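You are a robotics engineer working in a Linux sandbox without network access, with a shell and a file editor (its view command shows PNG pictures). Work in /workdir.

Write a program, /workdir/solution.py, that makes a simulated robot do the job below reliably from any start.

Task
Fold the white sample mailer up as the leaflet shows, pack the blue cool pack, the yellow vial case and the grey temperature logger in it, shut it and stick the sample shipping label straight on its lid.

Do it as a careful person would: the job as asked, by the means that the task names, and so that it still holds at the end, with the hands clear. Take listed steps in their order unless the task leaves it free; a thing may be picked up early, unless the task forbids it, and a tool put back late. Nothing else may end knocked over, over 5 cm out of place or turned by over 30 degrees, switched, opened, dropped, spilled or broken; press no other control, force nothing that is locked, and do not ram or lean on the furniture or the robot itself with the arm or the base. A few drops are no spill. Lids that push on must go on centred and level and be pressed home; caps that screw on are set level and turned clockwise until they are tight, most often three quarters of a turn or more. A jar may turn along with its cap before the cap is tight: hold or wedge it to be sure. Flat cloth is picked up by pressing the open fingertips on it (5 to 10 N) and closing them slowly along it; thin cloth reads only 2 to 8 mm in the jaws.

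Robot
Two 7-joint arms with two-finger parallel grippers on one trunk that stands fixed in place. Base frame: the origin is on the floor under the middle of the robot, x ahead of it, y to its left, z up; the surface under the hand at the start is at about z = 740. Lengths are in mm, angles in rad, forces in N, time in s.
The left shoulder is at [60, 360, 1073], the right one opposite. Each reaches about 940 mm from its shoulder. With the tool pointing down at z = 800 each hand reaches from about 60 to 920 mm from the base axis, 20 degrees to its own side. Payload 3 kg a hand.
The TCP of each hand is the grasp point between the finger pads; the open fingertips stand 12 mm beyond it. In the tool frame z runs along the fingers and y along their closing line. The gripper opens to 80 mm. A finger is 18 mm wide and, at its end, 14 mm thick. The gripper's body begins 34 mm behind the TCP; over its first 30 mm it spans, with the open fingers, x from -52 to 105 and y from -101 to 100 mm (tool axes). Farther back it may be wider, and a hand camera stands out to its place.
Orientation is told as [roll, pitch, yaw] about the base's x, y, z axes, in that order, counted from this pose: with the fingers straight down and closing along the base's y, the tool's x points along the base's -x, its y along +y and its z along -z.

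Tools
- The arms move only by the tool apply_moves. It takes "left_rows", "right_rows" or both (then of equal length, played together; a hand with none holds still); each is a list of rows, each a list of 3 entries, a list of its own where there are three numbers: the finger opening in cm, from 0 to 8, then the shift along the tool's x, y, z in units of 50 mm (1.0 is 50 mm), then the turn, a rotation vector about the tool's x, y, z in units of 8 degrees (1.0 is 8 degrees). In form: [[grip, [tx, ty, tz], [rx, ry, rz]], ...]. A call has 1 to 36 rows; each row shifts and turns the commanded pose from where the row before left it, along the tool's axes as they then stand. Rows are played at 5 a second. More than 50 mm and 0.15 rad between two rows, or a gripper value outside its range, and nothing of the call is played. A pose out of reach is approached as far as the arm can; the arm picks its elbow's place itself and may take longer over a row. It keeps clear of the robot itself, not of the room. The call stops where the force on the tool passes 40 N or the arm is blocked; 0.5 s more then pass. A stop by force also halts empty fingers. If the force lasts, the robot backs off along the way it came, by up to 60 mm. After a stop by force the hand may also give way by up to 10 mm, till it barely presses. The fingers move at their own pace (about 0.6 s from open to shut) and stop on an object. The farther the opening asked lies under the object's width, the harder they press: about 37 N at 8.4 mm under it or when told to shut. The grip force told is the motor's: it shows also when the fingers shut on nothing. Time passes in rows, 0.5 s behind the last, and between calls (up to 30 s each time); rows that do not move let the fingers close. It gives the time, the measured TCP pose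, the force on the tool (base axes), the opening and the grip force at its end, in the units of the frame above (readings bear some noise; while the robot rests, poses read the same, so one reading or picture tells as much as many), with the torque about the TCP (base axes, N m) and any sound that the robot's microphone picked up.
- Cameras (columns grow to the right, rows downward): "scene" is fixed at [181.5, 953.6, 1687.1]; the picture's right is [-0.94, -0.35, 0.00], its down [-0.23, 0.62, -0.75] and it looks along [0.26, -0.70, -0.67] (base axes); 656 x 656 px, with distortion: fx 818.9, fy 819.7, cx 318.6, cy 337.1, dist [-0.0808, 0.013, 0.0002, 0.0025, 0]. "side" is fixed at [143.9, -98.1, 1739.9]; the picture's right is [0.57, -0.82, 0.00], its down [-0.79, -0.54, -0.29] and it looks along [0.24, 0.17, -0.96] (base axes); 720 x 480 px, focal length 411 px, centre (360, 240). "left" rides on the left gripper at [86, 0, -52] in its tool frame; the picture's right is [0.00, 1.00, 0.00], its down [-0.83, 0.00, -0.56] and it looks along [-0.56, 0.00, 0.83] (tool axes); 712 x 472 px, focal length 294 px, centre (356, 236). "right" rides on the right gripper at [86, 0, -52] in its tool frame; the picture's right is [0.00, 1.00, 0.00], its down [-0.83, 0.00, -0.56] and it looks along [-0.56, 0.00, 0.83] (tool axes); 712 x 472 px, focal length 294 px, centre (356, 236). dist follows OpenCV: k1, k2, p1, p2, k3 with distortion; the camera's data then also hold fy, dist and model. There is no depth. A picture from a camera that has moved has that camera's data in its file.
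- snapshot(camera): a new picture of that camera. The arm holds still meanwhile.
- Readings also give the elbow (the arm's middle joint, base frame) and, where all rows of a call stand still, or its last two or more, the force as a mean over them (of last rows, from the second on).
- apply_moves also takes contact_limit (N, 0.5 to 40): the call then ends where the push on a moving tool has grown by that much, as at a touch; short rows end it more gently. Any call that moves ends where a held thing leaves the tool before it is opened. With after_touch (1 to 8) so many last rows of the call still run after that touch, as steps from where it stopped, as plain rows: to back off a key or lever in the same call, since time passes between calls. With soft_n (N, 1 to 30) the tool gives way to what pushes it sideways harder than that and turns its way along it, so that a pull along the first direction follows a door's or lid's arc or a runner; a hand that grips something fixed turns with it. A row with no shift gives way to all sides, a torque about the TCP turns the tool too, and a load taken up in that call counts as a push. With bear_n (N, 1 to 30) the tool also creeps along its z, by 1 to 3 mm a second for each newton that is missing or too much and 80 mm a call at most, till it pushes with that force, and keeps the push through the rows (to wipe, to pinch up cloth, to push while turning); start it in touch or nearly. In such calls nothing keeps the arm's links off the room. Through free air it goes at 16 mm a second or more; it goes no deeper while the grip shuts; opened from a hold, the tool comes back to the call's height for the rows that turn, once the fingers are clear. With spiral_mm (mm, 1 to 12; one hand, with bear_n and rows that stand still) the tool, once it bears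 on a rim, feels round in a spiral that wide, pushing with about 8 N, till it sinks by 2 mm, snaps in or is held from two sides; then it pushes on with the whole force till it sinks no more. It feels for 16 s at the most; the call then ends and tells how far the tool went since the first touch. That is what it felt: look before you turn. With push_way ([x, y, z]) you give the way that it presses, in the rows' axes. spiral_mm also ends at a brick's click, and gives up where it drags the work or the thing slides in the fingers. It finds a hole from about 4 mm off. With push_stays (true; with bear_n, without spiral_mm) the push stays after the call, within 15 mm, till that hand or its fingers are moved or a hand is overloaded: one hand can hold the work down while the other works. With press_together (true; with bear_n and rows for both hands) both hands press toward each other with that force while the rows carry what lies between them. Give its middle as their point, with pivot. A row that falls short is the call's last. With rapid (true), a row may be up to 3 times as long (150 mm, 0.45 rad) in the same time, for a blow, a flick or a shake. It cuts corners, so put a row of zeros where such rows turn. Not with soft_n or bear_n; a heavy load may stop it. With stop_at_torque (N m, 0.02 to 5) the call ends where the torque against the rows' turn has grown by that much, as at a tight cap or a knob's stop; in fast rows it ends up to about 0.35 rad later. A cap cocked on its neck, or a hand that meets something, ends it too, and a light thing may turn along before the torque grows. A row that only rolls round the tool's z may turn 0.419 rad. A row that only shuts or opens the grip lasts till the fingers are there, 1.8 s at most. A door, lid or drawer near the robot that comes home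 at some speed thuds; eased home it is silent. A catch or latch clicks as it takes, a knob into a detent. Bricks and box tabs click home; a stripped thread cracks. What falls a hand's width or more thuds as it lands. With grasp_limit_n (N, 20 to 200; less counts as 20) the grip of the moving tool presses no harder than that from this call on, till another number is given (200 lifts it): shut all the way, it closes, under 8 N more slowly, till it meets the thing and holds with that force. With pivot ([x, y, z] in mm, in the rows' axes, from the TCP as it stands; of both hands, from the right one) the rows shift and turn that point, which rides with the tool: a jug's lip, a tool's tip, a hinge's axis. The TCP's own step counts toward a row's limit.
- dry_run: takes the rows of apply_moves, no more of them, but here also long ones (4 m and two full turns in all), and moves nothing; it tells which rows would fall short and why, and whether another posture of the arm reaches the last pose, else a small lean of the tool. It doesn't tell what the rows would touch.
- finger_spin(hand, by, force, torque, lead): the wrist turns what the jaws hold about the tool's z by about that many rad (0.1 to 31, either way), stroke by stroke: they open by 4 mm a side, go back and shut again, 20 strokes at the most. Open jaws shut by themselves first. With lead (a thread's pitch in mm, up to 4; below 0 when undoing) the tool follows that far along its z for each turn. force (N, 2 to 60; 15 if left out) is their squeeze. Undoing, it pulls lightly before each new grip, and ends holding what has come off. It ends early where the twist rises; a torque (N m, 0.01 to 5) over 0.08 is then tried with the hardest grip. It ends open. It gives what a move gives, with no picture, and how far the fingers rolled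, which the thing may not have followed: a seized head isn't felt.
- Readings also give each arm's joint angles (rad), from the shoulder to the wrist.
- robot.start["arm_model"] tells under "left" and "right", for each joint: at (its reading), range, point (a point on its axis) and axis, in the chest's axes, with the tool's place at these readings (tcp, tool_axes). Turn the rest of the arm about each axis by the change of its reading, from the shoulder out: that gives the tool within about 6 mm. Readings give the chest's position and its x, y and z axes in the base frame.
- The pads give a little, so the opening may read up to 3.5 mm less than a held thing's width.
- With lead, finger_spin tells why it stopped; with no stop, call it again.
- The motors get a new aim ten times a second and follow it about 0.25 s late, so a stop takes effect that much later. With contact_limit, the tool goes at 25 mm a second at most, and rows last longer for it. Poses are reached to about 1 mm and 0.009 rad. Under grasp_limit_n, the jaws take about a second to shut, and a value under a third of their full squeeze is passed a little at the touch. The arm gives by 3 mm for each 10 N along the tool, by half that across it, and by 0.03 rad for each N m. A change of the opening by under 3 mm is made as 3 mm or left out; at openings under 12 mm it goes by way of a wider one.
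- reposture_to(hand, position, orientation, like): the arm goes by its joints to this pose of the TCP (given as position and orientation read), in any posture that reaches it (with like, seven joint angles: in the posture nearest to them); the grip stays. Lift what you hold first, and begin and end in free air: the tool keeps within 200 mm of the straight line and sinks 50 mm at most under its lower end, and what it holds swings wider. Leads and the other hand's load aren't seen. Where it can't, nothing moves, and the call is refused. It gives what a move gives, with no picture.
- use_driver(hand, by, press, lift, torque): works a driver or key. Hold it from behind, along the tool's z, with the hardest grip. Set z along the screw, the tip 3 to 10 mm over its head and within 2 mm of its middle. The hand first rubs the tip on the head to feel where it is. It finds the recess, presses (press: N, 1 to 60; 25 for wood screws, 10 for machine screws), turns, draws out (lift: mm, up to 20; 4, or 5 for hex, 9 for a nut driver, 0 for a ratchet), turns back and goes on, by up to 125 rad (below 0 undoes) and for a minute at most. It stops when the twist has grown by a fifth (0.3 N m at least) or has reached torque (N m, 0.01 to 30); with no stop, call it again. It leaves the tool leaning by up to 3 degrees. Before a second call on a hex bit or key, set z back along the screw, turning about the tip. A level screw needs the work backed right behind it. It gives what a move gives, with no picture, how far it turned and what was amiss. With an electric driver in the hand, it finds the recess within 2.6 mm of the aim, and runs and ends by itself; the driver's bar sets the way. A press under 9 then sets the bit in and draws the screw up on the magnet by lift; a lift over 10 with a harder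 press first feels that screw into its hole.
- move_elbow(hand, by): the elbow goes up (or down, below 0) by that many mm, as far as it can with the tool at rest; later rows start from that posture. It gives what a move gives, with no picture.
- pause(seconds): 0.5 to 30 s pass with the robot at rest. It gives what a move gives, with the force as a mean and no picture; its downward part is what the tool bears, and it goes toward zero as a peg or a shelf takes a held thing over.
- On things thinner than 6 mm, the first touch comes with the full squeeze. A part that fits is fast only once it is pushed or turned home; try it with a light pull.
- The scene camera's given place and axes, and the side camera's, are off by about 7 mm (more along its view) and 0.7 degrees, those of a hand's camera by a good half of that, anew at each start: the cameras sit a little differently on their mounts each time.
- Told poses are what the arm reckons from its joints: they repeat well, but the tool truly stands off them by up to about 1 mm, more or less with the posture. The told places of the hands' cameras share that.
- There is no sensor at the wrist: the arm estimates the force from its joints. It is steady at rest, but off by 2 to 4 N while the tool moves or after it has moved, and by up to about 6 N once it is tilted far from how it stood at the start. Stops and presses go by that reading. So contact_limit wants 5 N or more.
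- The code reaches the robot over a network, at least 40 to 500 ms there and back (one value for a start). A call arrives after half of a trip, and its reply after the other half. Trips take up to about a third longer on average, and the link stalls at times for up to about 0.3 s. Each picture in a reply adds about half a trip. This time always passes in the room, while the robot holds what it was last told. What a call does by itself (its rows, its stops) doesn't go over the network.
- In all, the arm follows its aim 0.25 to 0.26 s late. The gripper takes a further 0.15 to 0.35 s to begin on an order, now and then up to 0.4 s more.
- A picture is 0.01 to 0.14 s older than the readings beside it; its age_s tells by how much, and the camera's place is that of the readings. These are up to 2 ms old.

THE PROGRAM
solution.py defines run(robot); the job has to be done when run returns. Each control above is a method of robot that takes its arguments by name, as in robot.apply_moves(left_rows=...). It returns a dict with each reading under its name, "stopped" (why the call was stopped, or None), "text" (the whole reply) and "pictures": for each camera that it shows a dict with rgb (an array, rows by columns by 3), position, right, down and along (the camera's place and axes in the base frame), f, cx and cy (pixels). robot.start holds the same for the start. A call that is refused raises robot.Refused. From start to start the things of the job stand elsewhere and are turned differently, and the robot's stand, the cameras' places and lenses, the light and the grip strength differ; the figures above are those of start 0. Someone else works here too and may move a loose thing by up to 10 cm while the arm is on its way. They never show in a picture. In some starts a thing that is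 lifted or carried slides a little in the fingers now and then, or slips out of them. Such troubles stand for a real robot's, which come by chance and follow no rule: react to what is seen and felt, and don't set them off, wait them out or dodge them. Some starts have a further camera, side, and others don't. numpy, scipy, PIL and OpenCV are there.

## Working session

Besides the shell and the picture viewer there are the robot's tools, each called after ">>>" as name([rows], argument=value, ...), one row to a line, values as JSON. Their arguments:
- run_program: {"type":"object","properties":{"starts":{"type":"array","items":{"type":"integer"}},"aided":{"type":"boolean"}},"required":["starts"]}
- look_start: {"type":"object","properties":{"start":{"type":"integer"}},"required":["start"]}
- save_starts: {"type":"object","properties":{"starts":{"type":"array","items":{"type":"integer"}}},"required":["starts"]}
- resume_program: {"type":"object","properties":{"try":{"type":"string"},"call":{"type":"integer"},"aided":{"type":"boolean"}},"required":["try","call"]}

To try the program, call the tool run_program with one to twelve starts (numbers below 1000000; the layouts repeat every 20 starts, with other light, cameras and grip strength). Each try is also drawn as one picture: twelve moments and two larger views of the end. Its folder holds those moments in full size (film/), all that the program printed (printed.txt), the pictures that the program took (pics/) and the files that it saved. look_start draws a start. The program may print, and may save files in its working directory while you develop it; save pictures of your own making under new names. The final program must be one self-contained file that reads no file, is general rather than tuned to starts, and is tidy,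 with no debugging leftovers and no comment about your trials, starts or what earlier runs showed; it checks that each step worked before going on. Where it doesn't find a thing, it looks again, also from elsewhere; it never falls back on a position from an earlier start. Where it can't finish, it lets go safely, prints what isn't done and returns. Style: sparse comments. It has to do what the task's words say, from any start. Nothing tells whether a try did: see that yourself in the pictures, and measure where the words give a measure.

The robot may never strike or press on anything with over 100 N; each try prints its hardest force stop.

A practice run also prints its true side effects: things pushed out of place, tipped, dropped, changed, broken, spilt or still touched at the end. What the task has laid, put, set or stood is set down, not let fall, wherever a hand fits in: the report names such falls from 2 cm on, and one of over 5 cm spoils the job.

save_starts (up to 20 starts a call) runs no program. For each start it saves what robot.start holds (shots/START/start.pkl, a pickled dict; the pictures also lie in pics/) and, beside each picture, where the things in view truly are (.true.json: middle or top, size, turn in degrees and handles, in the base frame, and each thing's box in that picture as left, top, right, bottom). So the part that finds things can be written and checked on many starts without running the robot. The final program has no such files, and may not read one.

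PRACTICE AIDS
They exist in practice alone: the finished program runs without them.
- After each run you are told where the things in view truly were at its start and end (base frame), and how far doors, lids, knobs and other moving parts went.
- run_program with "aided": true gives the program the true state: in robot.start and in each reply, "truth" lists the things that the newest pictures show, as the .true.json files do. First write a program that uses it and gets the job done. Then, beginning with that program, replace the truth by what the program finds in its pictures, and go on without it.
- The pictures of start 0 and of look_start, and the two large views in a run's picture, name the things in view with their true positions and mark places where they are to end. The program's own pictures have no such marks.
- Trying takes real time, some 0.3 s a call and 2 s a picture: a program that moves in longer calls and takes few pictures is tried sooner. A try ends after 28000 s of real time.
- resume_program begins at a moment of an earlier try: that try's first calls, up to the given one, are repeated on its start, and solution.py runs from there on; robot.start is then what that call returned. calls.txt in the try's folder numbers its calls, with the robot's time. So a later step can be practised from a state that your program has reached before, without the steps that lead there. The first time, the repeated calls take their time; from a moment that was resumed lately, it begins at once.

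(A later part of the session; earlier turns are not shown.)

```bash
cd /workdir; cat src/plan.py src/pack.py
```

```text
class Block(NamedTuple):
    middle: np.ndarray
    axes: np.ndarray
    half: np.ndarray


def block(place, *ranges, lean=0):
    low, high = vec(*ranges).T
    return Block(placed(rot(X, lean) @ (low + high) / 2, place), rot(Z, place[2]) @ rot(X, lean), (high - low) / 2)


def cloud(*boxes):
    return np.vstack([np.stack(np.meshgrid(*[span(a, b, 13) for a, b in ranges]), -1).reshape(-1, 3) for ranges in boxes])


def room(points, blocks):
    """The least distance from the points to the blocks, below zero if they overlap."""
    gaps = [np.abs((points - b.middle) @ b.axes) - b.half for b in blocks]
    return min((np.linalg.norm(np.maximum(d, 0), axis=1) + np.minimum(d.max(1), 0)).min() for d in gaps)


PALM = cloud(((-30, 30), (-101, 101), (-112, -34)), ((-52, -30), (-16, 16), (-79, -45)),
             ((30, 106), (-12, 12), (-80, -50)), ((-60, 60), (-60, 60), (-250, -112)))
BLANK = [((-217, 217), (-58, 58), (0, 3)), ((-143, 143), (-114, 217), (0, 3)), ((-78, 78), (217, 276), (0, 3))]
STANDING = ((-135, 135), (-60, 100), (0, 225))


def hand_room(pose, place, blocks):
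    p, R, grip = pose
    fingers = cloud(*[((-9, 9), (s * grip / 2, s * (grip / 2 + 15)), (-34, TIP)) for s in (-1, 1)])
    return room(placed(p + np.vstack([PALM, fingers]) @ R.T, place), blocks)


def fixtures(cell):
    feeder = spot(cell.feeder)
    return [block(feeder, (-60, 60), (-17, 102), (0, 76)), block(feeder, (-36, 36), (-41, 0), (70, 80)),
            block(spot(cell.leaflet), (-215, 215), (-3, 40), (0, 300), lean=-26.6)]


def loose(cell, but=None):
    return [block(spot(place), *ITEMS[name].ranges) for name, place in cell.places.items() if name != but]


def choose_places(cell):
    """Where the blank is to hang over the edge and where the box is to stand, with room for the hands beside the feeder."""
    feeder = placed(cloud(FEEDER.ranges, ((-35, 35), (-40, 0), (75, 75))), spot(cell.feeder))

    def beside(x, y, *sweeps):
        return next(p for p in ((x, b, -90) for b in count(y, 5)) if room(feeder, [block(p, *s, (0, 90)) for s in sweeps]) > 12)

    def unease(place):
        x, y, _ = place
        return max(0, 560 - np.hypot(x - 60, y - 360)) + 0.5 * max(0, np.hypot(x - 60, y + 360) - 670) + max(0, 490 - x) + 0.1 * abs(x - near)

    near = cell.edge + 93
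    cell.start = beside(near, 40 if near < 370 else 0, ((0, 303), (-60, 45)), ((0, 235), (-120, 280)))
    homes = [beside(x, -20, ((0, 372), (-42, 26)), ((0, 302), (-120, 220))) for x in np.arange(near, 561, 5)]
    behind, leaflet = cloud(((-170, 170), (100, 216), (45, 45))), fixtures(cell)[-1:]
    cell.home = min((home for home in homes if room(placed(behind, home), leaflet) > 8), key=unease, default=cell.start)


def route(cell):
    """The stages that slide the blank to its start: the notch that the right hand takes, and the places passed."""
    (x, y, yaw), stages, blocks = spot(cell.box), [], fixtures(cell)
    while True:
        turn, options = wrap(cell.start[2] - yaw), []
        for su, sv in ((1, 1), (1, -1), (-1, 1), (-1, -1)):
            skew = wrap(yaw + np.degrees(np.arctan2(-58.5 * sv, -143 * su)) - 90)
            part = np.clip(skew + turn, -70, 70) - skew
            if abs(skew) > 74:
                continue
            a, b = (max(cell.start[0], cell.edge + 22 + 154 * abs(sin(s))) for s in (skew, skew + part))
            places = [(x + (a - x) * t, y + (cell.start[1] - y) * t, yaw) for t in (0, 0.5)]
            places += [(a + (b - a) * t, cell.start[1], yaw + part * t) for t in span(0, 1, 8 / max(abs(part), 8))]
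            cost, headings = 5 * abs(turn - part) + 0.2 * abs(skew), {}
            for hand, s in SIDE.items():
                def trouble(heading):
                    gap = min(hand_room(notch((s * su, s * sv), heading, 6, 0), place, blocks) for place in places[::2])
                    return 10 * max(0, 20 - gap) + max(30, abs(wrap(yaw + part / 2 + heading - 180 - 30 * s)))
                headings[hand] = min((0, 90, 180, 270), key=trouble)
                cost += trouble(headings[hand])
            options.append((cost, (su, sv), headings, places))
        stages.append(min(options, key=lambda option: option[0])[1:])
        x, y, yaw = stages[-1][-1][-1]
        if abs(wrap(cell.start[2] - yaw)) < 1 or len(stages) > 3:
            return stages


def notch(corner, heading, out, z):
    """Shut fingers in the notch between an ear and a side wall, their lowest corner against the card."""
    su, sv = corner
    R = tool(heading, 12, np.degrees(np.arctan2(-sv, -su)))
    x, y, _ = np.sign(R.T @ vec(-su, -sv, 0))
    return at((su * (143 + out), sv * (58.5 + out), z), R, 0, 9 * x, 14 * y)


def slide_blank(cell):
    """Cages the flat blank between two opposite notches and slides it through one stage."""
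    corner, headings, places = route(cell)[0]

    def cage(out, z):
        return {h: notch(s * vec(*corner), headings[h], out, z) for h, s in SIDE.items()}

    def shifted(pose, x, y, yaw):
        return turned(pose, 0 * Z, Z, yaw - cell.yaw, cell.local((x, y, TABLE)))

    cell.go({h: [cage(25, 200)[h], cage(6, 110)[h]] for h in HANDS})
    for hand in HANDS:
        cell.glance(hand)
    cell.go(cage(6, 6), 120)
    cell.go(cage(6, -2), 6)
    cell.go(cage(0, -0.6), 10)
    cell.box.update(zip(PLACE, places[-1]))
    if not cell.attempt({h: [shifted(pose, *place) for place in places[1:]] for h, pose in cage(0, -0.6).items()}, 40, 12):
        cell.frame(*places[-1])
        cell.attempt(cage(5, 0), 20)
    cell.trails = {h: [] for h in HANDS}
    cell.go({h: raised(cell.pose(h), 150) for h in HANDS})


def work_area(cell):
    """What the blank and the fingers will sweep at the height of the items."""
    passed = [place for *_, places in route(cell) for place in places]
    return [block(cell.start, (-232, 232), (-120, 300), (0, 25)), block(cell.start, (0, 295), (-20, 20), (0, 25)),
            block(cell.home, (-240, 240), (-90, 120), (0, 25)),
            *[block(place, *ranges) for place in passed for ranges in BLANK + [((-185, 185), (-100, 100), (0, 25))]]]


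AHEAD = 14
SLOTS = {'cool pack': (-1, -16, 6), 'vial case': (1, 24, 2), 'logger': (0, 2, 0)}


class Grasp(NamedTuple):
    cost: float
    gap: float
    hand: str
    pose: tuple
    width: float


def backed(pose, by):
    return pose[0] - by * pose[1][:, 2], pose[1], pose[2]


def strain(hand, pose, place):
    """How far an arm is from being at ease in a pose that is told in a thing's frame."""
    x, y, _ = placed(backed(pose, 210)[0], place)
    distance, heading = np.hypot(x - 60, y + 360 * SIDE[hand]), place[2] + split(pose[1], hand)[3]
    return (max(0, distance - 700) + 4 * max(0, distance - 775, 335 - distance)
            + max(0, abs(wrap(heading - 180 - 30 * SIDE[hand])) - 60) + 0.2 * max(0, SIDE[hand] * y))


def grasps(name, place, blocks, plain):
    """The ways to take an item that keep clear of the blocks, best first; the plain ones suit packing."""
    length, width, _ = np.ptp(ITEMS[name].ranges, axis=1)
    ways = [(heading, 0, AHEAD, width) for heading in (0, 180)]
    if not plain:
        for lean in (0, 14, 25, -15, -30, -42):
            ways += [(heading, lean, ahead, width) for heading in (0, 180) for ahead in (AHEAD, 0)]
            ways += [(heading, lean, 0, length) for heading in (90, 270) if length < 73]
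    found = []
    for heading, lean, ahead, across in ways:
        pose = foot((ahead * cos(heading), ahead * sin(heading), 7 - abs(lean) / 10), tool(heading, lean, heading), min(80, across + 24))
        gap = min(hand_room(backed(pose, by), place, blocks) for by in (0, 45))
        cost = 6 * max(0, 20 - gap) + abs(lean) + 40 * (across > width)
        found += [Grasp(cost + strain(hand, pose, place), gap, hand, pose, across) for hand in HANDS if gap > 4]
    return sorted(found, key=lambda grasp: grasp.cost)


def descent(pose):
    return [raised(backed(pose, 100), 120), backed(pose, 100), pose]


def take(cell, name, grasp):
    """Looks at an item from close by and grips it; the work frame is then the item's."""
    hand, pose, before = grasp.hand, grasp.pose, cell.places.pop(name)
    cell.frame(*spot(before))
    cell.travel({hand: descent(pose)[0]}, 240)
    cell.go({hand: gripping(descent(pose)[1], 80)})
    cell.sync(hand)
    worth, now = locate(ITEMS[name], before, [cell.snap(hand)], (15, 15), (-8, 0, 8), 5)
    if worth < 0.6 or np.hypot(now['x'] - before['x'], now['y'] - before['y']) > 12:
        raise Trouble(f'the {name} is not where it was')
    cell.frame(*spot(now))
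    cell.go({hand: backed(pose, 35)}, 120)
    cell.go({hand: pose}, 25, contact_limit=12)
    cell.go({hand: gripping(pose, 0)}, wait=4, grasp_limit_n=25)
    if abs(cell.opening(hand) + 1 - grasp.width) > 5:
        raise Trouble(f'the fingers missed the {name}')


def bring(cell, grasp, path, speed):
    why = cell.attempt({grasp.hand: [gripping(pose, 0) for pose in path]}, speed, loaded=True)
    if 'left the tool' in (why or '') or cell.opening(grasp.hand) < grasp.width - 8:
        cell.trails[grasp.hand].clear()
        why = 'the item slipped out of the fingers'
    if why:
        raise Trouble(why)


def clear_of_box(cell, grasp):
    other = OTHER[grasp.hand]
    cell.frame(*spot(cell.box)[:2], -90)
    cell.travel({other: at((SIDE[other] * 330, -40, 260), sided(other, -90), 80)}, 240)


def around(cell, name):
    """What a hand that goes for an item has to keep clear of."""
    return fixtures(cell) + loose(cell, name) + ([block(spot(cell.box), *STANDING)] if cell.locked else [])


def suits(cell, name, place, area, margin, ease):
    """Whether an item at this place is out of the way, and can later be taken for packing."""
    others = fixtures(cell) + loose(cell, name) + [block(cell.home, *STANDING)]
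    return room(placed(cloud(ITEMS[name].ranges), place), area) > margin and any(
        grasp.gap > margin and strain(grasp.hand, grasp.pose, place) < ease for grasp in grasps(name, place, others, True))


def set_aside(cell, name, area):
    """Moves an item to the nearest spot that suits it."""
    x, y, yaw = spot(cell.places[name])
    blocks, shape = around(cell, name), cloud(ITEMS[name].ranges)
    spots = [(a, b, yaw) for a in np.arange(cell.edge + 65, cell.edge + 400, 20) for b in np.arange(-480, 521, 20)]
    spots.sort(key=lambda p: np.hypot(p[0] - x, p[1] - y) + 2 * max(0, abs(p[1]) - 420))
    good = (p for p in spots if room(placed(shape, p), blocks) > 24 and suits(cell, name, p, area, 20, 40))
    for goal in islice(good, 12):
        for grasp in grasps(name, (x, y, yaw), blocks, False)[:8]:
            cell.frame(x, y, yaw)
            there = moved(grasp.pose, *cell.local((*goal[:2], TABLE)))
            if hand_room(grasp.pose, goal, blocks) < 10 or strain(grasp.hand, grasp.pose, goal) > 150:
                continue
            if not cell.reaches(grasp.hand, [*descent(grasp.pose), raised(there, 80), there]):
                continue
            between = [(x + (goal[0] - x) * t, y + (goal[1] - y) * t, yaw) for t in span(0, 1, 0.1)]
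            low = all(min(hand_room(raised(grasp.pose, 26), p, blocks), room(placed(shape + 26 * Z, p), blocks)) > 4 for p in between)
            clear_of_box(cell, grasp)
            take(cell, name, grasp)
            there, lift = moved(grasp.pose, *cell.local((*goal[:2], TABLE))), 28 if low else 85
            bring(cell, grasp, [raised(grasp.pose, lift), raised(there, lift), raised(there, 8)], 100)
            cell.places[name] = dict(x=goal[0], y=goal[1], yaw=cell.yaw)
            cell.attempt({grasp.hand: gripping(there, 0)}, 20, contact_limit=12)
            cell.go({grasp.hand: gripping(cell.pose(grasp.hand), grasp.pose[2])}, wait=3)
            cell.go({grasp.hand: [backed(there, 45), raised(backed(there, 45), 170)]})
            return
    raise GiveUp(f'there is no way to move the {name}')


def in_the_way(cell):
    area = work_area(cell)
    return [name for name, place in cell.places.items() if not suits(cell, name, spot(place), area, 7, 80)]


def clear_bench(cell):
    def effort(name):
        return min((g.cost for g in grasps(name, spot(cell.places[name]), around(cell, name), False)), default=np.inf)

    set_aside(cell, min(in_the_way(cell), key=effort), work_area(cell))


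def pack(cell, name):
    """Lays an item across the floor; those at the sides go in tilted, so that the hand clears the walls."""
    side, u, nudge = SLOTS[name]
    cell.frame(*spot(cell.places[name]))
    usable = (g for g in grasps(name, spot(cell.places[name]), around(cell, name), True) if cell.reaches(g.hand, descent(g.pose)))
    grasp = next(usable, None)
    if grasp is None:
        set_aside(cell, name, [block(spot(cell.box), *STANDING)])
        return pack(cell, name)
    hand, width = grasp.hand, grasp.width + 1.5
    clear_of_box(cell, grasp)
    take(cell, name, grasp)
    bring(cell, grasp, [raised(grasp.pose, 86)], 80)
    cell.frame(*spot(cell.box))
    if side:
        edge = vec(u, 0, 4.5)
        down = turned(at(edge + (side * width / 2, -AHEAD, 7), tool(-90), 0), edge, -side * Y, 19)
    else:
        down = at((u, -AHEAD, 22.5), tool(-90), 0)
    over = moved(down, -side * 10, -10, 92 - down[0][2] + TIP)
    (across, v, z), R, _ = cell.pose(hand)
    wide = np.sign(across) * max(abs(across), 265) if v > -40 else across
    bring(cell, grasp, [(vec(wide, v, z), R, 0), (vec(wide, -35, z), tool(-90), 0), (over[0] - 10 * Y, tool(-90), 0), over], 120)
    bring(cell, grasp, [moved(down, -side * 6, 0, 15)], 60)
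    cell.attempt({hand: down}, 20, contact_limit=12)
    cell.go({hand: gripping(cell.pose(hand), width + 7)}, wait=3)
    if nudge:
        cell.go({hand: [gripping(cell.pose(hand), gap) for gap in span(width + 4, width - 2 * nudge, 3)]}, wait=2)
        cell.go({hand: gripping(cell.pose(hand), width + 7)}, wait=3)
    cell.go({hand: gripping(over, width + 7)}, 60)
    cell.go({hand: at((SIDE[hand] * 60, -70, 200), tool(-90), 80)})
```

```bash
cd /workdir; cat src/job.py src/dev.py src/lid.py src/fit.py; cat x1.py res.py sum.sh lg.sh
```

```text
class Step(NamedTuple):
    name: str
    act: Callable
    done: Callable
    needs: tuple = ()
    creases: dict = None
    tries: int = 4


def near(cell, place, mm, degrees):
    x, y, yaw = spot(cell.box)
    return np.hypot(x - place[0], y - place[1]) < mm and abs(wrap(yaw - place[2])) < degrees


def past(**angles):
    return lambda cell: all(cell.box[name.replace('_', ' ')] > angle for name, angle in angles.items())


def survey(cell):
    cell.survey()
    choose_places(cell)


def job():
    """The steps in the leaflet's order. What a step needs is made sure of before each try, its creases are measured after."""
    def at_place(which):
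        return Step('moving the mailer', lambda cell: carry(cell, getattr(cell, which)), lambda cell: near(cell, getattr(cell, which), 15, 6), (), {'front': 77})

    found = Step('finding the items', Cell.find_items, lambda cell: len({*cell.places, *cell.packed}) == len(ITEMS))
    cleared = Step('clearing the bench', clear_bench, lambda cell: len(cell.places) == len(ITEMS) and not in_the_way(cell), (found,), None, 9)
    seen = Step('looking at the blank', Cell.look, lambda cell: cell.looking)
    laid = Step('placing the blank', slide_blank, lambda cell: cell.box['front'] > FRONT_RAISED or near(cell, cell.start, 4, 2), (cleared, seen), {}, 6)
    at_start, at_home = at_place('start'), at_place('home')
    yield Step('surveying the bench', survey, lambda cell: cell.home is not None)
    yield cleared
    yield Step('folding the front wall', fold_front, past(front=65), (seen, laid), {'front': 78})
    yield Step('creasing the back wall', lift_back, past(back=22), (at_start,), {'front': 77, 'back': 39})
    yield Step('folding the back wall', fold_back, past(back=58), (at_start,), {'back': 76, 'lid': 0})
    for hand in HANDS:
        ears = f'{hand} back ear', f'{hand} front ear'
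        yield Step(f'folding the {hand} ears', partial(fold_ears, hand=hand), past(**dict.fromkeys(ears, EAR_REST)), (at_home,),
                   {'front': 77, 'back': 73, **dict.fromkeys(ears, 86)})
    for hand in HANDS[::-1]:
        wall = f'{hand} wall'
        yield Step(f'creasing the {wall}', partial(crease_side, hand=hand), past(**{wall: 19}), (at_home,), {wall: 26})
        yield Step(f'locking the {wall}', partial(roll_side, hand=hand), lambda cell, hand=hand: hand in cell.locked, (at_home,),
                   dict.fromkeys(('front', 'back', wall, f'{hand} top', f'{hand} inner'), 90))
    for name in ITEMS:
        yield Step(f'packing the {name}', partial(pack, name=name), lambda cell, name=name: name in cell.packed, (at_home, found), {})
    yield Step('folding the right wing', fold_right_wing, past(right_wing=85), (at_home,), {'lid': 0, 'right wing': 97})
    yield Step('folding the left wing and the tuck flap', fold_left_wing_and_tuck, past(left_wing=85, tuck=40), (at_home,),
               {'lid': 0, 'left wing': 97, 'tuck': 52})
    yield Step('shutting the lid', shut_lid, past(lid=86, tuck=74), (at_home,), {'lid': 91, 'tuck': 88})
    yield Step('laying the label on the lid', lay_label, lambda cell: cell.labelled, (), {'lid': 91})
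    yield Step('pressing the label down', press_label, lambda cell: cell.labelled and cell.pressed and near(cell, cell.pressed, 8, 5), (), {'lid': 91})


def achieve(cell, step):
    for _ in range(step.tries):
        if step.done(cell):
            return
        for need in step.needs:
            achieve(cell, need)
        if step.done(cell):
            return
        try:
            step.act(cell)
        except Trouble as why:
            print(f'{step.name}: {why}')
            cell.retreat()
        if step.creases is not None:
            cell.look(step.creases)
    if not step.done(cell):
        raise GiveUp(f'{step.name} failed {step.tries} times')


def run(robot):
    cell, steps = Cell(robot), list(job())
    try:
        while steps:
            achieve(cell, steps[0])
            steps.pop(0)
        print('The mailer is folded, packed, shut and labelled.')
    except (GiveUp, Trouble, robot.Refused) as why:
        cell.retreat()
        print(f'Stopped, since {why}. Not done:', ', '.join(step.name for step in steps))


# ---- development only ----
import sys as _sys, time as _time, pickle as _pickle, traceback as _tb
np.set_printoptions(precision=1, suppress=True, linewidth=200)
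_log = open('log.txt', 'w'); _sf = open('states.pkl', 'wb'); RESUME = None; STOP = None; _print = print
def print(*a):
    _log.write(' '.join(str(x) for x in a) + '\n'); _log.flush()
TN = {'front': 'front wall', 'back': 'back wall', 'lid': 'lid', 'tuck': 'tuck flap'}
for _h in HANDS:
    TN.update({f'{_h} {a}': f'{_h} {b}' for a, b in (('front ear', 'front ear'), ('back ear', 'back ear'), ('wall', 'outer wall'), ('top', 'wall top'), ('inner', 'inner wall'), ('wing', 'lid wing'))})
IN = {'cool pack': 'blue cool pack', 'vial case': 'yellow vial case', 'logger': 'grey temperature logger', 'label': 'sample shipping label'}
KEEP = 'aim grip pushes origin axes yaw mount box places locked packed edge leaflet feeder start home labelled pressed clicks trails holder'.split()
def _stack():
    f = _sys._getframe(); o = []
    while f: o.append((f.f_code.co_name, f.f_lineno)); f = f.f_back
    return [x for x in o if x[0] not in ('_stack', '_fine', '_look', 'call', 'go', 'attempt', 'show', 'snap', '<listcomp>', 'travel', 'bring', '<dictcomp>', '<genexpr>')]
class Spy:
    def __init__(s, robot):
        s.r = robot; s.start = robot.start; s.Refused = robot.Refused; s.T = {}; s.n = 0; s.upd(s.start); s.last = s.start; s.step = 'survey'
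    def upd(s, st):
        s.fresh = set()
        for t in st.get('truth', []):
            n = t['name'].replace('white sample mailer ', ''); s.T[n] = t; s.fresh.add(n)
    def __getattr__(s, name):
        def call(**kw):
            c = s.cell
            try: st = getattr(s.r, name)(**kw); s.n += 1
            except s.Refused as e: print('  refused', s.n, name, str(e)[:150], _stack()[1][0], _stack()[2][0]); s.n += 1; raise
            if name == 'dry_run':
                if 'short by' in st['text']: print('  dry', s.n, ' '.join(st['text'].split())[:150])
                return st
            s.upd(st)
            if 'clock' in st: s.last = st
            if name == 'snapshot':
                _pickle.dump(dict(pic={k: {**v, 'rgb': cv2.imencode('.png', v['rgb'])[1]} for k, v in st['pictures'].items()}, truth=s.T, fresh=s.fresh, stack=[x[0] for x in _stack()], step=s.step, mount=c.mount, box=c.box, locked=c.locked, frame=(*c.origin[:2], c.yaw), read={k: v for k, v in s.last.items() if k.startswith(HANDS)}), open(f'shot{s.n:04d}.pkl', 'wb'))
                return st
            txt = [l for l in st['text'].split('\n') if l and not l.startswith(('clock', 'left_', 'right_', 'chest', 'left joints allow', 'right joints allow', 'stops so far'))]
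            if txt: print('  !', s.n, ' / '.join(t.replace('(the readings are from after the stop); the commanded pose is now the measured one', '').replace('out of reach, approached as far as the arm can', 'OOR')[:200] for t in txt))
            if name == 'reposture_to': print('  fly', s.n, kw['hand'][0], ' '.join(f'{a:.1f}' for a in kw['like']), '->', ' '.join(f'{a:.1f}' for a in st[kw['hand'] + '_joint angles']), _stack()[1][0], _stack()[2][0]); return st
            show(c, [h for h in HANDS if h + '_rows' in kw])
            return st
        return call
def show(c, hands):
    s = c.robot; o = f"[{s.n} t={s.last['clock']:.0f} %s:%d]" % _stack()[0]
    for h in HANDS:
        p, F = c.local(s.last[h + '_position']), c.axes.T @ s.last[h + '_force']
        if h in hands or np.linalg.norm(F) > 6:
            q = vec(*s.last[h + '_joint angles']); mg = np.minimum(q - (-2.86, -1.73, -2.86, .1, -2.86, -.58, -3.65), (2.86, 1.73, 2.86, 3.04, 2.86, 3.12, 2.08) - q)
            if mg.min() < 0.12: o += f" J{h[0]}{mg.argmin() + 1}:{mg.min():.2f}"
            o += f" {h[0]}{p} e{p - c.pose(h)[0]} F{F.round().astype(int)} g{s.last[h + '_opening']:.0f}"
    m = s.T.get('white sample mailer')
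    if m: o += f" | box {c.local(m['centre'])} y{wrap(m['yaw'] - c.yaw):.1f} t{m['tilt']} "
    ab = lambda n: ''.join(w[0] for w in n.split()); t = s.T.get(IN['label'])
    if t and 'label' in s.step: o += f"LAB{c.local(t['centre'])} y{wrap(t['yaw'] - c.yaw):.0f} t{t['tilt']} z{vec(*t.get('foot_top_z', (0, 0))) - 740} "
    print(o + ' '.join(f"{ab(n)}={t['now']:.0f}" for n, t in sorted(s.T.items()) if 'now' in t and n in s.fresh and abs(t['now']) > 0.9))
def things(c, tag):
    T = c.robot.T
    if T: print('  #', tag, *[f"{n}: {c.local(T[t]['centre'])} y{wrap(T[t]['yaw'] - c.yaw):.0f} t{T[t]['tilt']}" for n, t in IN.items() if t in T])
FINE = ()
def _fine(c, paths, *a, **k):
    if _stack()[0][0] in FINE and len(paths) == 1 and isinstance(next(iter(paths.values())), list):
        (h, ps), = paths.items()
        for p in ps:
            why = Arms.attempt(c, {h: p}, *a, **k)
            if why: return why
    else: return Arms.attempt(c, paths, *a, **k)
def keep(cell):
    spy = cell.robot; _pickle.dump(dict(k=spy.k, n=spy.n, T=spy.T, cell={a: getattr(cell, a) for a in KEEP}), _sf); _sf.flush()
def _fit(old, views, expected, reach, turn, fit=fit_mailer):
    w, b = fit(old, views, expected, reach, turn)
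    if w < SURE or reach > 14: print(f'  fit reach {reach} worth {w:.2f}', vec(*spot(b)))
    _fit.w = w; return w, b
fit_mailer = _fit
def _look(c, expected=None, look=Cell.look):
    look(c, expected); T = c.robot.T; m = T.get('white sample mailer'); ab = lambda n: ''.join(w[0] for w in n.split())
    o = f"  = {_fit.w:.2f} {vec(*spot(c.box))} " + ' '.join(f'{ab(n)}={c.box[n]:.0f}' for n in expected or ())
    if m: o += f" err {c.local(m['centre'])[:2]} {wrap(m['yaw'] - c.yaw):.1f} " + ' '.join(f"{ab(n)}:{c.box[n]:.0f}/{T[t]['now']:.0f}" for n, t in TN.items() if t in c.robot.fresh and 'now' in T[t] and abs(c.box[n] - T[t]['now']) > 8)
    print(o, *c.packed); keep(c)
Cell.look = _look
def _ink(v, g, ink=View.ink):
    r = ink(v, g); print(f'  ink {r:.2f}'); return r
View.ink = _ink
def run(robot):
    if FINE: Cell.attempt = _fine
    spy = Spy(robot); cell = spy.cell = Cell(spy); steps = list(job())
    try:
        if RESUME:
            state = _pickle.loads(RESUME); cell.__dict__.update(state['cell']); spy.n = state['n']; spy.T = {**state['T'], **spy.T}; steps = steps[state['k'] + 1:]; cell.seen = cell.read
            spy.start = {**spy.start, **state['arm']}
            if 'reframe' in state: cell.frame(*spot(cell.box))
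        for step in steps:
            k = [s.name for s in job()].index(step.name) - 1; spy.step = step.name
            if k == STOP: break
            spy.k = k; keep(cell)
            print(f'STEP {k} {step.name} call {spy.n}'); achieve(cell, step)
            if k < 0: print('SURVEY', cell.edge, vec(*spot(cell.box)), 'start', vec(*cell.start), 'home', vec(*cell.home), 'mount', *cell.mount.values())
            if 'pack' in step.name or 'label' in step.name or k == 0: things(cell, 'after')
        print('DONE'); _print('DONE')
    except (Trouble, GiveUp) as e: print('GIVEUP', spy.step, e); _print('GIVEUP', spy.step, e); cell.retreat()
    except Exception: print(_tb.format_exc()); _print(_tb.format_exc()[-600:])


LID_HINGE = vec(0, HINGE_V, 59.5)


def astride_lid(hand, gap, grip=None):
    """Fingers from the side, the rear one flat behind the upright lid."""
    return at((SIDE[hand] * 56, HINGE_V + 2.5 - gap / 2, 104), sided(hand, 180, 78, 0), gap if grip is None else grip)


def bend_wing(cell, hand):
    """Sweeps a wing in against the lid and leaves the fingers astride both. Returns the other hand's pinch."""
    s, R = SIDE[hand], astride_lid(hand, 80)[1]

    def pushing(a):
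        point = vec(s * 82, HINGE_V, 104) + np.interp(a, (45, 110), (36, 32)) * vec(s * cos(a), -sin(a), 0)
        return against(point, vec(s * sin(a), cos(a), 0), R, 80, finger=-Y)

    cell.go({hand: aside(hand, -90)})
    pinch = Pinch(cell, OTHER[hand], 23, 5)
    pinch.steady()
    cell.go({hand: moved(pushing(-25), s * 45, 0, 130)})
    cell.sync(hand)
    cell.go({hand: [moved(pushing(-25), s * 40, 0, 0), pushing(-25)]}, 150)
    cell.go({hand: [pushing(a) for a in (-10, *range(0, 136, 15), 145)]}, 40)
    gap = HINGE_V + 42.5 - cell.pose(hand)[0][1]
    cell.go({hand: [moved(astride_lid(hand, k), 0, k - gap, 0) for k in span(80, gap, 8)]}, 25)
    return pinch


def leave_wing(cell, hand):
    pose = moved(astride_lid(hand, 70), 0, 4, 0)
    cell.go({hand: pose}, 35)
    cell.go({hand: [moved(pose, SIDE[hand] * 50, 0, 0), moved(pose, SIDE[hand] * 120, 0, 30)]}, 60)


def fold_right_wing(cell):
    pinch = bend_wing(cell, 'right')
    cell.go({'right': astride_lid('right', 14)}, 10)
    cell.robot.pause(seconds=8)
    leave_wing(cell, 'right')
    pinch.release()


def fold_left_wing_and_tuck(cell):
    """The left hand folds its wing, and holds the lid by it while the right hand folds the tuck flap."""
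    def pushing(a):
        return against(vec(30, HINGE_V - 35 * sin(a), 169.5 + 35 * cos(a)), vec(0, cos(a), sin(a)), tool(0), 80, finger=-Y)

    bend_wing(cell, 'left').release()
    cell.go({'right': [moved(pushing(-20), 60, -120, 60), raised(pushing(-20), 50), pushing(-20), pushing(-5)]})
    cell.attempt({'left': astride_lid('left', 7, 0)}, 15, wait=1, grasp_limit_n=25)
    cell.go({'right': [pushing(a) for a in (15, 30, 45, 60, 75, 90, 105, 115)]}, 50)
    cell.go({'left': astride_lid('left', 20), 'right': [raised(pushing(115), 25), raised(pushing(115), 90)]}, 80)
    leave_wing(cell, 'left')
    cell.go({'right': at((150, -60, 260), tool(0), 80)})


def shut_lid(cell):
    """Tips the lid forward, squeezes its flap under it to pass behind the front wall, and presses it home."""
    def axes(a):
        return vec(0, -sin(a), cos(a)), vec(0, cos(a), sin(a))

    def pushing(a, gap, r, lean=0):
        (up, out), R = axes(a), tool(0, lean, -90)
        return at(LID_HINGE + r * up + CARD * out, R, gap, y=np.sign(R[1, 1]) * gap / 2)

    def tucking(a, tuck, reach, lean=25):
        (up, out), (down, ahead), R = axes(a), axes(a + tuck), tool(0, lean, -90)
        front = 110 * up + reach * down + CARD * ahead
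        gap = (CARD - front @ out) / (axes(lean)[1] @ out)
        return at(LID_HINGE + front, R, gap, y=-np.sign(R[1, 1]) * gap / 2)

    start = cell.box['lid'] + cell.box['back'] - 90
    cell.go({'left': [wall_top('left', 90, 150, 60), wall_top('left', 0, 72, 60)], 'right': at((150, -60, 260), tool(0), 80)})
    cell.go({'left': wall_top('left', 0, 60, 60)}, 12)
    cell.bear('left', 16)
    cell.go({'right': raised(pushing(start - 8, 80, 97), 80)})
    cell.sync('right')
    cell.go({'right': pushing(start - 8, 80, 97)}, 100)
    cell.go({'right': [pushing(a, 80, 97) for a in span(start, 56, 12)]}, 40)
    cell.go({'right': [pushing(56, gap, 97) for gap in (70, 60, 50, 44)]}, 25)
    for stage in ((56, 65, 34, 0), (56, 80, 34, 8), (56, 95, 34, 16), (57, 116, 34), (62, 117, 33), (67, 113, 31), (72, 105, 27)):
        cell.attempt({'right': tucking(*stage)}, 20)
    cell.attempt({'right': pushing(73, 70, 85, 25)}, 30)
    for stage in ((78, 70, 88, 16), (84, 70, 90, 10), (90, 70, 92, 10), (92, 70, 94, 10)):
        cell.attempt({'right': pushing(*stage)}, 15)
    cell.attempt({'right': raised(pushing(90, 70, 96, 10), -7)}, 10)
    cell.robot.pause(seconds=9)
    cell.ease('right', 30)
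    cell.ease('left')
    cell.go({'left': wall_top('left', 90, 150, 60), 'right': raised(cell.pose('right'), 100)}, 100)


MAILER = Mailer()


def evidence(state, views):
    """Edges that the pictures bear out count for a state, the others against it; crowded spots share their vote."""
    total = 0
    for view in views:
        edges = MAILER.edges(state, view)
        good, seen = agreement(MAILER, state, view, edges, 3)
        p = view.project(MAILER.world(state, edges)[0])
        crowd = np.clip(1.5 - cdist(p, p) / 5, 0, 1).sum(1)
        total += ((good - 0.55) * seen / crowd).sum()
    return total


def fit_mailer(old, views, expected, reach, turn):
    """The mailer's place and angles, some creases having been moved toward the expected ones, with their merit."""
    guesses = [{**old, **expected}, old][:1 + bool(expected)]
    found = [locate(MAILER, guess, views, (reach, reach), span(-turn, turn, 4), 7 if reach > 30 else 4, 2 + reach // 40)[1] for guess in guesses]
    state = max(found, key=partial(evidence, views=views))
    for name, angle in expected.items():
        best = max((state[name], angle, *range(0, 120, 4)), key=lambda a: evidence({**state, name: a}, views) + 4 * (a == angle))
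        state = {**state, name: best}
    state = refine(MAILER, state, views, {**PLACE, **{name: 6 if name in expected else 2 for name in MAILER.crease}}, (5, 3, 2, 2))
    return merit(MAILER, state, views), state


def lies_in(box, shape, views):
    """Whether an item's patch of colour shows over the mailer's floor."""
    for view in views:
        for x, y in patches(shape, view, box['x'] - 150):
            u, v, _ = vec(x - box['x'], y - box['y'], 0) @ rot(Z, box['yaw'])
            if abs(u) < 85 and abs(v) < 55:
                return True
    return False
def job():
    def act(cell):
        cell.robot.step='label'
        try:
            peel_label(cell); print('Q',vec(*cell.read['right_joint angles']))
            cell.box.update(zip(PLACE,cell.home))
            inspect_label(cell); print('Q',vec(*cell.read['right_joint angles']))
        except Trouble as e: print('TROUBLE',e)
        raise SystemExit
    yield Step('surveying the bench', survey, lambda cell: cell.home is not None)
    yield Step('label', act, lambda cell: False)
# res.py RUN sK : resume at step K ; res.py RUN N : resume at the last look that ends at or before call N
import sys,pickle,glob,numpy as np
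from data import load
d=glob.glob(f'runs/{sys.argv[1]}*')[0]; f=open(d+'/states.pkl','rb'); S=[]
try:
    while True: S.append(pickle.load(f))
except EOFError: pass
a=sys.argv[2]
if a[0]=='s': s=next(s for s in S if s['k']==int(a[1:]))
else:
    s=[s for s in S if s['n']<=int(a)][-1]
    if len(sys.argv)>3:
        z=load(f'{d}/shot{int(a):04d}.pkl'); m=z['truth']['white sample mailer']; s['n']=int(a); s['cell']['box']={**z['box'],'x':m['centre'][0],'y':m['centre'][1],'yaw':m['yaw']}; s['T']=z['truth']
        for k in ('aim','grip'): s['cell'].pop(k)
        s['reframe']=1
S0=pickle.load(open('shots/3/start.pkl','rb')); s['arm']={k:S0[k] for k in ('arm_model','chest position')}
open('solution.py','a').write(f'\nRESUME={pickle.dumps(s)!r}\n'); print('resume at call',s['n'])
# usage: sum.sh RUN : one short digest per start
cd /workdir; for d in runs/$1*; do echo "== $d"; python3 - $d/log.txt "$2" <<'PY'
import sys,re
out='';J={}
for l in open(sys.argv[1]):
    l=re.sub(r' +',' ',l.rstrip()).replace('[ ','[').replace(' ]',']')
    if l.startswith('['):
        for m in re.finditer(r'J(\w\d):(-?[\d.]+)',l):
            if float(m[2])<0.04: J.setdefault(re.search(r' (\w+):\d+\]',l)[1][:8]+'.'+m[1],1)
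        continue
    if l.startswith('STEP'): out+=f" |{l.split()[1]}:"
    elif l.startswith(' ='): out+=' '+','.join(re.findall(r'[a-z]=(-?\d+)',l))+(' w'+l[3:7] if float(l[3:7])<0.68 else '')+''.join(' '+x for x in re.findall(r'\w+:-?\d+/-?\d+',l) if x[:2] not in('rt','ri','lt','li'))
    elif l.startswith(' #'): out+='\n'+l[:170]+'\n' if sys.argv[2] else ''
    elif l.startswith('SURVEY'): out+=re.sub(r'(\.\d)\d+',r'\1',l[:l.index('mount')])
    elif l.startswith((" ink"," fly")) or "heard: click" in l: pass
    else: out+='\n  '+l.replace(' (the readings are from after the stop); the commanded pose is now the measured one','').replace('the force on the tool passed its limit','force')[:130]+'\n'
print(re.sub(r'\n+','\n',out).rstrip(), *J)
PY
done
# usage: lg.sh run keep-regex [angles to keep]
f=$(ls -d /workdir/runs/$1* | head -1)/log.txt
python3 - "$f" "$2" "$3" <<'PY'
import sys,re
keep=sys.argv[3].split()
for l in open(sys.argv[1]):
    l=re.sub(r' +',' ',l.rstrip()).replace('[ ','[').replace(' ]',']')
    m=re.match(r' ?(?:\[|! )(\d+)',l); n=int(m[1]) if m else globals().get('n',0)
    sel=sys.argv[2]
    if re.fullmatch(r'\d+-\d+',sel):
        a,b=map(int,sel.split('-'))
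        if not a<=n<=b: continue
    elif not re.search(sel,l): continue
    if keep: l=re.sub(r' ([a-z]+)=-?\d+',lambda m:m[0] if m[1] in keep else '',l)
    if 'E' not in keep: l=re.sub(r' e\[[^\]]*\]','',l)
    l=re.sub(r'(\d)\.0?(?=[ \]])',r'\1',l)
    print(l[:200])
PY
```

```bash
cd /workdir; cat src/fold.py
```

```text
FRONT_RAISED, EAR_REST, TRUNK = 35, 68, 144


def hold_down(cell, hand, place, R, grip, newtons):
    cell.go({hand: [foot((*place, z), R, grip) for z in (70, 9)]}, 120)
    cell.go({hand: foot((*place, 1), R, grip)}, 10)
    cell.holder = hand
    cell.press(hand, newtons)


def wall_top(hand, out, z, grip, skew=0):
    """Fingers lying from the side over the top of that side's wall or ears."""
    return at((SIDE[hand] * (EAR_U + out), 0, z), sided(hand, 180 + skew, 80, skew), grip, x=-9)


class Pinch:
    """One hand's hold on the front wall."""

    def __init__(self, cell, hand, u=58, lean=27):
        self.cell, self.hand, self.rest = cell, hand, cell.box['front']
        cell.holder = hand
        self.grasp = vec(SIDE[hand] * u, -HINGE_V, 48), sided(hand, 0, lean, 0), 0
        around = self.pose(self.rest, 40)
        cell.fly(hand, moved(around, 0, -10, 90), around)
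        cell.glance(hand)
        cell.go({hand: [raised(around, 35), around]}, 100)
        cell.go({hand: self.pose(self.rest)}, wait=3, grasp_limit_n=25)
        if cell.opening(hand) < 1.2:
            raise Trouble('the fingers missed the front wall')

    def pose(self, wall, grip=0):
        return gripping(turned(self.grasp, vec(0, -HINGE_V, CARD), X, 90 - wall), grip)

    def steady(self):
        self.cell.go({self.hand: [self.grasp, raised(self.grasp, -4)]}, 10, 15)

    def release(self):
        around = self.pose(self.rest, 30)
        self.cell.go({self.hand: self.pose(self.rest)}, 20, 15)
        self.cell.go({self.hand: around}, wait=3)
        self.cell.go({self.hand: [raised(around, 32), moved(around, 0, -10, 100)]})
        self.cell.holder = None


def aside(hand, heading=0):
    return at((SIDE[hand] * 280, -20, 210), sided(hand, heading), 80)


def fold_front(cell):
    """Scoops up the front wall, which hangs over the bench's edge, with the fingers as flat as the trunk allows."""
    def under(v, z):
        return at((44, v, z), tool(90, 15, -90), 0, x=9)

    def pushing(a):
        rim = vec(44, -HINGE_V - 57 * cos(a) - CARD * sin(a), CARD + 57 * sin(a) - CARD * cos(a))
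        lean = min(np.interp(a, (75, 139), (42, 46)), np.degrees(np.arcsin(min(1, (cell.origin[0] + rim[1] - TRUNK) / 222))))
        slope, depth = max(a, 90 - lean), np.interp(a, (90, 139), (22, 14))
        return at(rim + depth * vec(0, cos(slope), -sin(slope)), tool(90, lean, -90), 0, x=9)

    cell.go({'right': at((200, -60, 170), tool(90), 0), 'left': at((-170, 30, 170), tool(90), 0)})
    cell.glance('left')
    cell.go({'right': [moved(under(-125, 50), 106, 0, 0), under(-121, 30)]}, 100)
    if cell.box['front'] < FRONT_RAISED:
        cell.go({'right': [under(-121, 10), under(-116, -14), under(-112, -27), raised(pushing(0), -8)]}, 100)
        hold_down(cell, 'left', (0, -24), tool(90, 24, 90), 0, 17)
        cell.go({'right': [pushing(a) for a in (*span(0, 66, 11), 45, 25)]}, 25)
        cell.ease('left')
    else:
        cell.go({'right': moved(pushing(25), 0, -12, 0)}, 100)
    hold_down(cell, 'left', (0, 10), tool(90, 22, 90), 0, 18)
    cell.go({'right': [pushing(a) for a in span(25, 139, 12)]}, 25)
    cell.robot.pause(seconds=9)
    cell.go({'right': [pushing(a) for a in (115, 95, 65)] + [moved(pushing(65), 110, -10, 60)]}, 60)
    cell.ease('left')


def lift_back(cell):
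    """Breaks the back crease by lifting the base while the back wall is held flat."""
    R, place = tool(90, 23, 108), (-100, 97)
    cell.go({'left': [at((-170, 60, 170), tool(90), 0), foot((*place, 70), R, 0)]})
    pinch = Pinch(cell, 'right', 66)
    hold_down(cell, 'left', place, R, 0, 16)

    def swung(*angles):
        return [moved(pinch.pose(pinch.rest + 0.7 * a), 0, 113 * (1 - cos(a)), 113 * sin(a)) for a in angles]

    cell.go({'right': swung(10, 20, 30, 40, 50, 60, 70, 78, 86)}, 50)
    cell.robot.pause(seconds=9)
    cell.go({'right': swung(72, 60, 46)}, 50)
    held = cell.pose('left')
    cell.go({'left': [raised(held, 27), moved(held, -60, 10, 87), moved(held, -190, -20, 157)]}, 100)
    cell.holder = 'right'
    cell.go({'right': swung(34, 22, 10, 0)}, 50)
    pinch.release()


def fold_back(cell):
    lean, u, start = 72, 101, cell.box['back'] - 5

    def pushing(a, out=0):
        r = np.interp(a, (35, 90), (132, 118))
        point = vec(-u - out, HINGE_V + r * cos(a), CARD + r * sin(a))
        return against(point, vec(0, sin(a), -cos(a)), tool(0, lean, 180), overlap=(131 - u) / sin(lean))

    cell.go({'left': at((-260, 60, 220), tool(-90), 0), 'right': foot((168, 0, 130), tool(0, 24, 0), 76)})
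    cell.glance('right')
    hold_down(cell, 'right', (168, 0), tool(0, 24, 0), 76, 17)
    cell.go({'left': [raised(pushing(start, 50), 110), pushing(start, 35), pushing(start)]}, 150)
    cell.go({'left': [pushing(a) for a in span(start, 142, 14)[1:]]}, 50)
    cell.robot.pause(seconds=9)
    cell.go({'left': [pushing(a) for a in (120, 100, 80)] + [pushing(80, 50)]}, 80)
    cell.go({'left': at((-250, 20, 200), tool(-90), 40)})
    cell.ease('right')


def carry(cell, goal):
    """Draws the mailer over the bench by its front wall."""
    cell.go({'left': aside('left')})
    pinch = Pinch(cell, 'right')
    cell.go({'right': raised(pinch.pose(pinch.rest), 2)}, 10)
    cell.frame(*goal)
    cell.box.update(zip(PLACE, goal))
    cell.go({'right': raised(pinch.pose(pinch.rest), 2)}, 60, 15)
    pinch.release()


def fold_ears(cell, hand):
    s = SIDE[hand]

    def back(a):
        turn, grip = np.clip(a, 0, 90), np.interp(a, (-15, 15), (56, 80))
        R = sided(hand, -turn, np.interp(a, (35, 90), (25, 12)), -turn + np.interp(a, (60, 105), (0, 40)))
        point = vec(s * EAR_U, HINGE_V + 4, np.interp(a, (40, 90), (16, 28))) + np.interp(a, (40, 90), (44, 38)) * vec(s * cos(a), -sin(a), 0)
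        return against(point, vec(s * sin(a), cos(a), 0), R, grip, finger=-vec(s * sin(turn), cos(turn), 0))

    def front(a):
        point = vec(s * (EAR_U + 37 * cos(a)), 37 * sin(a) - HINGE_V, 28)
        return against(point, vec(s * sin(a), -cos(a), 0), sided(hand, 0, 15, 0), 80, finger=Y)

    cell.go({hand: aside(hand)})
    pinch = Pinch(cell, OTHER[hand])
    pinch.steady()
    if cell.box[hand + ' back ear'] < EAR_REST:
        cell.go({hand: [moved(back(-15), s * 40, 0, 110), moved(back(-15), s * 35, 0, 0), back(-15)]}, 120)
        cell.stroke({hand: [back(a) for a in range(0, 151, 15)]}, 40)
        cell.robot.pause(seconds=9)
        cell.go({hand: [back(a) for a in (130, 110, 90)] + [raised(back(80), 10), moved(back(80), s * 5, -30, 60)]}, 60)
    if cell.box[hand + ' front ear'] < EAR_REST:
        cell.go({hand: [raised(front(-15), 70), front(-15)]}, 120)
        cell.stroke({hand: [front(a) for a in (*range(0, 136, 15), 145)]}, 40)
        cell.robot.pause(seconds=9)
        cell.go({hand: [front(a) for a in (125, 105, 85, 65)] + [raised(front(65), 110)]}, 80)
    cell.go({hand: aside(hand)})
    pinch.release()


def crease_side(cell, hand):
    """Breaks a side's crease by tipping the mailer over it, so that a finger gets under that wall."""
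    s, holder = SIDE[hand], OTHER[hand]
    cell.go({hand: at((s * 380, -20, 260), tool(-90), 80)})
    pinch = Pinch(cell, holder)

    def tipped(*angles):
        return [turned(pinch.grasp, vec(s * HINGE_U, 0, CARD), s * Y, a, (-s * 0.8 * a, 0, min(a, 2))) for a in angles]

    cell.go({holder: tipped(0, 10, 20, 30, 40, 50, 60)}, 60, 25)
    cell.robot.pause(seconds=4)
    cell.go({holder: tipped(45, 30, 15, 0)}, 60, 25)
    pinch.release()


def hold_ears(cell, hand):
    """Presses one side's ears level, which stands the front and back walls upright."""
    cell.go({hand: [wall_top(hand, 90, 150, 80), wall_top(hand, 15, 80, 80, -6)]})
    cell.sync(hand)
    cell.go({hand: [wall_top(hand, -9, z, 80, -6) for z in (70, 56)]}, 20)
    cell.go({hand: [wall_top(hand, -9, z, gap, -6) for z, gap in zip(span(55, 50, 0.6), span(76, 44, 3.6))]}, 6)
    cell.bear(hand, 14)


def roll_side(cell, hand):
    """Raises a side wall, rolls it over the ears and squeezes it till its tabs click into the base."""
    s, holder, R = SIDE[hand], OTHER[hand], tool(-90)

    def raising(a, out=0):
        lean = min(np.degrees(np.arcsin(1.21 * sin(min(a, 45)) - 0.22)), np.interp(a, (55, 90), (25, 0)))
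        u, z = HINGE_U + 121 * cos(a) + 8.5 * cos(lean) - 12 * sin(lean) + out, 121 * sin(a) - 8.5 * sin(lean) - 12 * cos(lean)
        return at((s * u, -8, z), sided(hand, -90, lean, 0), 80, y=-47 * np.sign(R[0, 1]) * s)

    def rolling(a):
        root = vec(s * (HINGE_U - 6.9 * sin(a / 2)), -8, 59.5 + 6.9 * cos(a / 2))
        return against(root + 40 * vec(-s * sin(a), 0, cos(a)), vec(s * cos(a), 0, sin(a)), R, 80, finger=-s * X)

    def astride(gap, z, grip=None):
        return vec(s * (96.5 - gap / 2), -8, z), R, gap if grip is None else grip

    cell.go({hand: aside(hand, -90)})
    pinch = Pinch(cell, holder) if holder in cell.locked else None
    pinch.steady() if pinch else hold_ears(cell, holder)
    first = min(cell.box[hand + ' wall'], 50) - 2
    cell.go({hand: moved(raising(first, 12), s * 20, 0, 90)})
    cell.sync(hand)
    cell.go({hand: raising(first, 12)})
    cell.go({hand: [raising(a) for a in span(first, 90, 12)]}, 50)
    cell.go({hand: [rolling(a) for a in (*range(0, 136, 15), 145)]}, 40)
    (u, _, z), before = cell.pose(hand)[0], cell.clicks
    cell.go({hand: [(vec(u + s * (gap / 2 - 40), -8, z), R, gap) for gap in span(80, 136.5 - s * u, 5)]}, 12)
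    for k in range(3):
        for squeeze in ((36, 30), (24, 32), (10, 34, 0), (10, 27, 0), (10, 21, 0), (10, 21, 18), (10, 16, 18))[2 * (k > 0):]:
            cell.attempt({hand: astride(*squeeze)}, 8, wait=4, grasp_limit_n=200)
        if cell.clicks > before:
            cell.locked.add(hand)
            break
    cell.go({hand: astride(10, 34, 30)}, 15, wait=3)
    cell.go({hand: [astride(10, 99, 30), aside(hand, -90)]})
    if pinch:
        pinch.release()
    else:
        cell.ease(holder)
        cell.go({holder: wall_top(holder, 90, 150, 44)})
```

```bash
cd /workdir; ls runs | tail -12; for d in runs/078*; do echo $d; grep -v "^\[" $d/log.txt | cut -c1-220; done; cat ik.py k2.py
```

```text
072_start27
073_start27
074_start27
075_start27
076_start40
076_start47
076_start52
077_start12
077_start14
077_start5
078_start12
078_start5
runs/078_start12
STEP -1 surveying the bench call 0
SURVEY 250.85119524658074 [387.8  -8.8 -87.2] start [343.9  70.  -90. ] home [478.9 190.  -90. ] mount [ 2.7  2.2 -0.5  0.4 -0.3 -0.2] [ 5.8  0.9 -0.6  0.2 -0.5  0.2]
STEP 0 label call 17
  ink 0.35
  ink 0.28
  fly 22 r 2.1 1.0 -1.4 2.8 2.5 0.6 -3.0 -> 2.6 0.9 -2.0 2.9 1.8 0.5 -2.7 peel_label act
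Q [ 2.3  0.9 -1.6  2.9  2.4  0.6 -3. ]
  fly 29 r 1.1 0.6 0.0 1.9 -1.6 0.9 0.9 -> 1.0 -0.0 -0.1 2.4 -1.6 0.7 0.6 inspect_label act
INSPECT [ 2.2 -0.7 -3.7] 0.7696681007200077
Q [ 1.   0.3 -0.1  2.4 -1.8  0.8  1. ]
runs/078_start5
STEP -1 surveying the bench call 0
SURVEY 301.85384013657506 [ 409.  -113.1  -83.8] start [394.9   0.  -90. ] home [554.9  95.  -90. ] mount [-2.1  0.6  2.1 -0.2  0.3  0.3] [-2.   0.   3.1  0.3  0.2 -0.3]
STEP 0 label call 17
  ink 0.39
  ink 0.30
  refused 21 reposture_to it found no way there; nothing moved peel_label act
  fly 23 r 1.4 -0.4 -1.6 2.7 2.4 0.2 1.6 -> 1.0 -0.7 -1.0 2.6 2.4 -0.4 1.7 peel_label act
Q [ 1.1 -0.4 -1.3  2.7  2.4  0.1  1.7]
  refused 29 reposture_to it found no way there; nothing moved inspect_label act
  refused 30 reposture_to it found no way there; nothing moved inspect_label act
  refused 31 reposture_to it found no way there; nothing moved inspect_label act
  ! 33 right hand OOR: row 5 (row 5: joint 5, 7 at its end (1 is at the shoulder); short by 27.0 mm and 0.035 rad)
TROUBLE out of reach, approached as far as the arm can: row 5 (row 5: joint 5, 7 at its end (1 is at the shoulder); short by 27.0 mm and 0.035 rad)
import pickle,sys
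exec(open('src/core.py').read())
np.set_printoptions(precision=2,suppress=True,linewidth=200)
S=pickle.load(open('shots/3/start.pkl','rb'));M=S['arm_model'];C=vec(0,0,1073)
def fk(h,q):
    m=M[h];R=np.eye(3);t=np.zeros(3);J=[]
    for i in range(7):
        a=R@m['axis'][i];p=R@m['point'][i]+t;J.append((a,p))
        Q=Rotation.from_rotvec(a*(q[i]-m['at'][i])).as_matrix();R=Q@R;t=Q@(t-p)+p
    return R@m['tcp']+t+C,R@np.array(m['tool_axes']).T,J
def ik(h,p,R,q):
    q=np.array(q,float);rg=np.array(M[h]['range'])
    for it in range(30):
        P,Q,J=fk(h,q);e=np.r_[(p-P)/300,Rotation.from_matrix(R@Q.T).as_rotvec()]
        Jm=np.array([np.r_[np.cross(a,P-C-o)/300,a] for a,o in J]).T
        q+=np.linalg.pinv(Jm,1e-3)@e
        if np.linalg.norm(e)<1e-5: break
    return q
def reach(h,p,R):
    q=M[h]['at'];p0,R0,_=fk(h,q);a,b=split(R0,h),split(R,h)
    for t in np.linspace(0,1,25): q=ik(h,p0+(p-p0)*t,join(a+(b-a)*t),q)
    rg=np.array(M[h]['range']);return q,np.minimum(q-rg[:,0],rg[:,1]-q)
if __name__=='__main__':
    print(M['right']['range'],M['right']['axis'][6],M['right']['at'])
    F=rot(Z,-90)
    for x in (430,600):
      for hd,l,tw in ((0,45,180),(0,60,180),(180,25,180),(90,25,90),(-90,0,0),(-90,30,-90),(90,0,0),(90,50,-90),(-90,50,90),(-90,45,180),(90,45,180)):
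        q,m=reach('left',vec(x,30,770),F@tool(hd,l,tw));print(x,(hd,l,tw),q,'margin',m.min().round(2),m.argmin()+1)
from ik import *
from scipy.optimize import least_squares
from lay import truth
import time
def posture(h,p,R):
    model=M[h]; low,high=np.transpose(model['range'])
    def error(q):
        P,Q,_=fk(h,q)
        return np.r_[(P-p)/20,5*(Q-R).ravel(),0.4*q[2],2*np.maximum(0,0.5-np.minimum(q-low,high-q))]
    S=[least_squares(error,(0.8,0.2,0,2.4,a,0.5,b),bounds=(low,high),max_nfev=30) for a in (0,2) for b in (-2.5,0)]
    return sorted(S,key=lambda s:s.cost)
if __name__=='__main__':
  for s in (12,5,0,7,2,14,1,15):
    T=truth(s); l=T['sample shipping label']; F=rot(Z,l['yaw']); o=vec(*l['centre'][:2],740)
    for lean in (58,45):
      for v,z in ((-27,79),(-95,150)):
        p,R,_=at((0,v,z),tool(0,lean,-90),0); t=time.time(); S=posture('right',o+F@p,F@R)
        print(s,l['centre'][:2],l['yaw'],lean,v,*[f'{x.cost:.2f} {x.x}' for x in S[:1]],f'{time.time()-t:.1f}', (fk('right',S[0].x)[2][4][1]+C).round())
```

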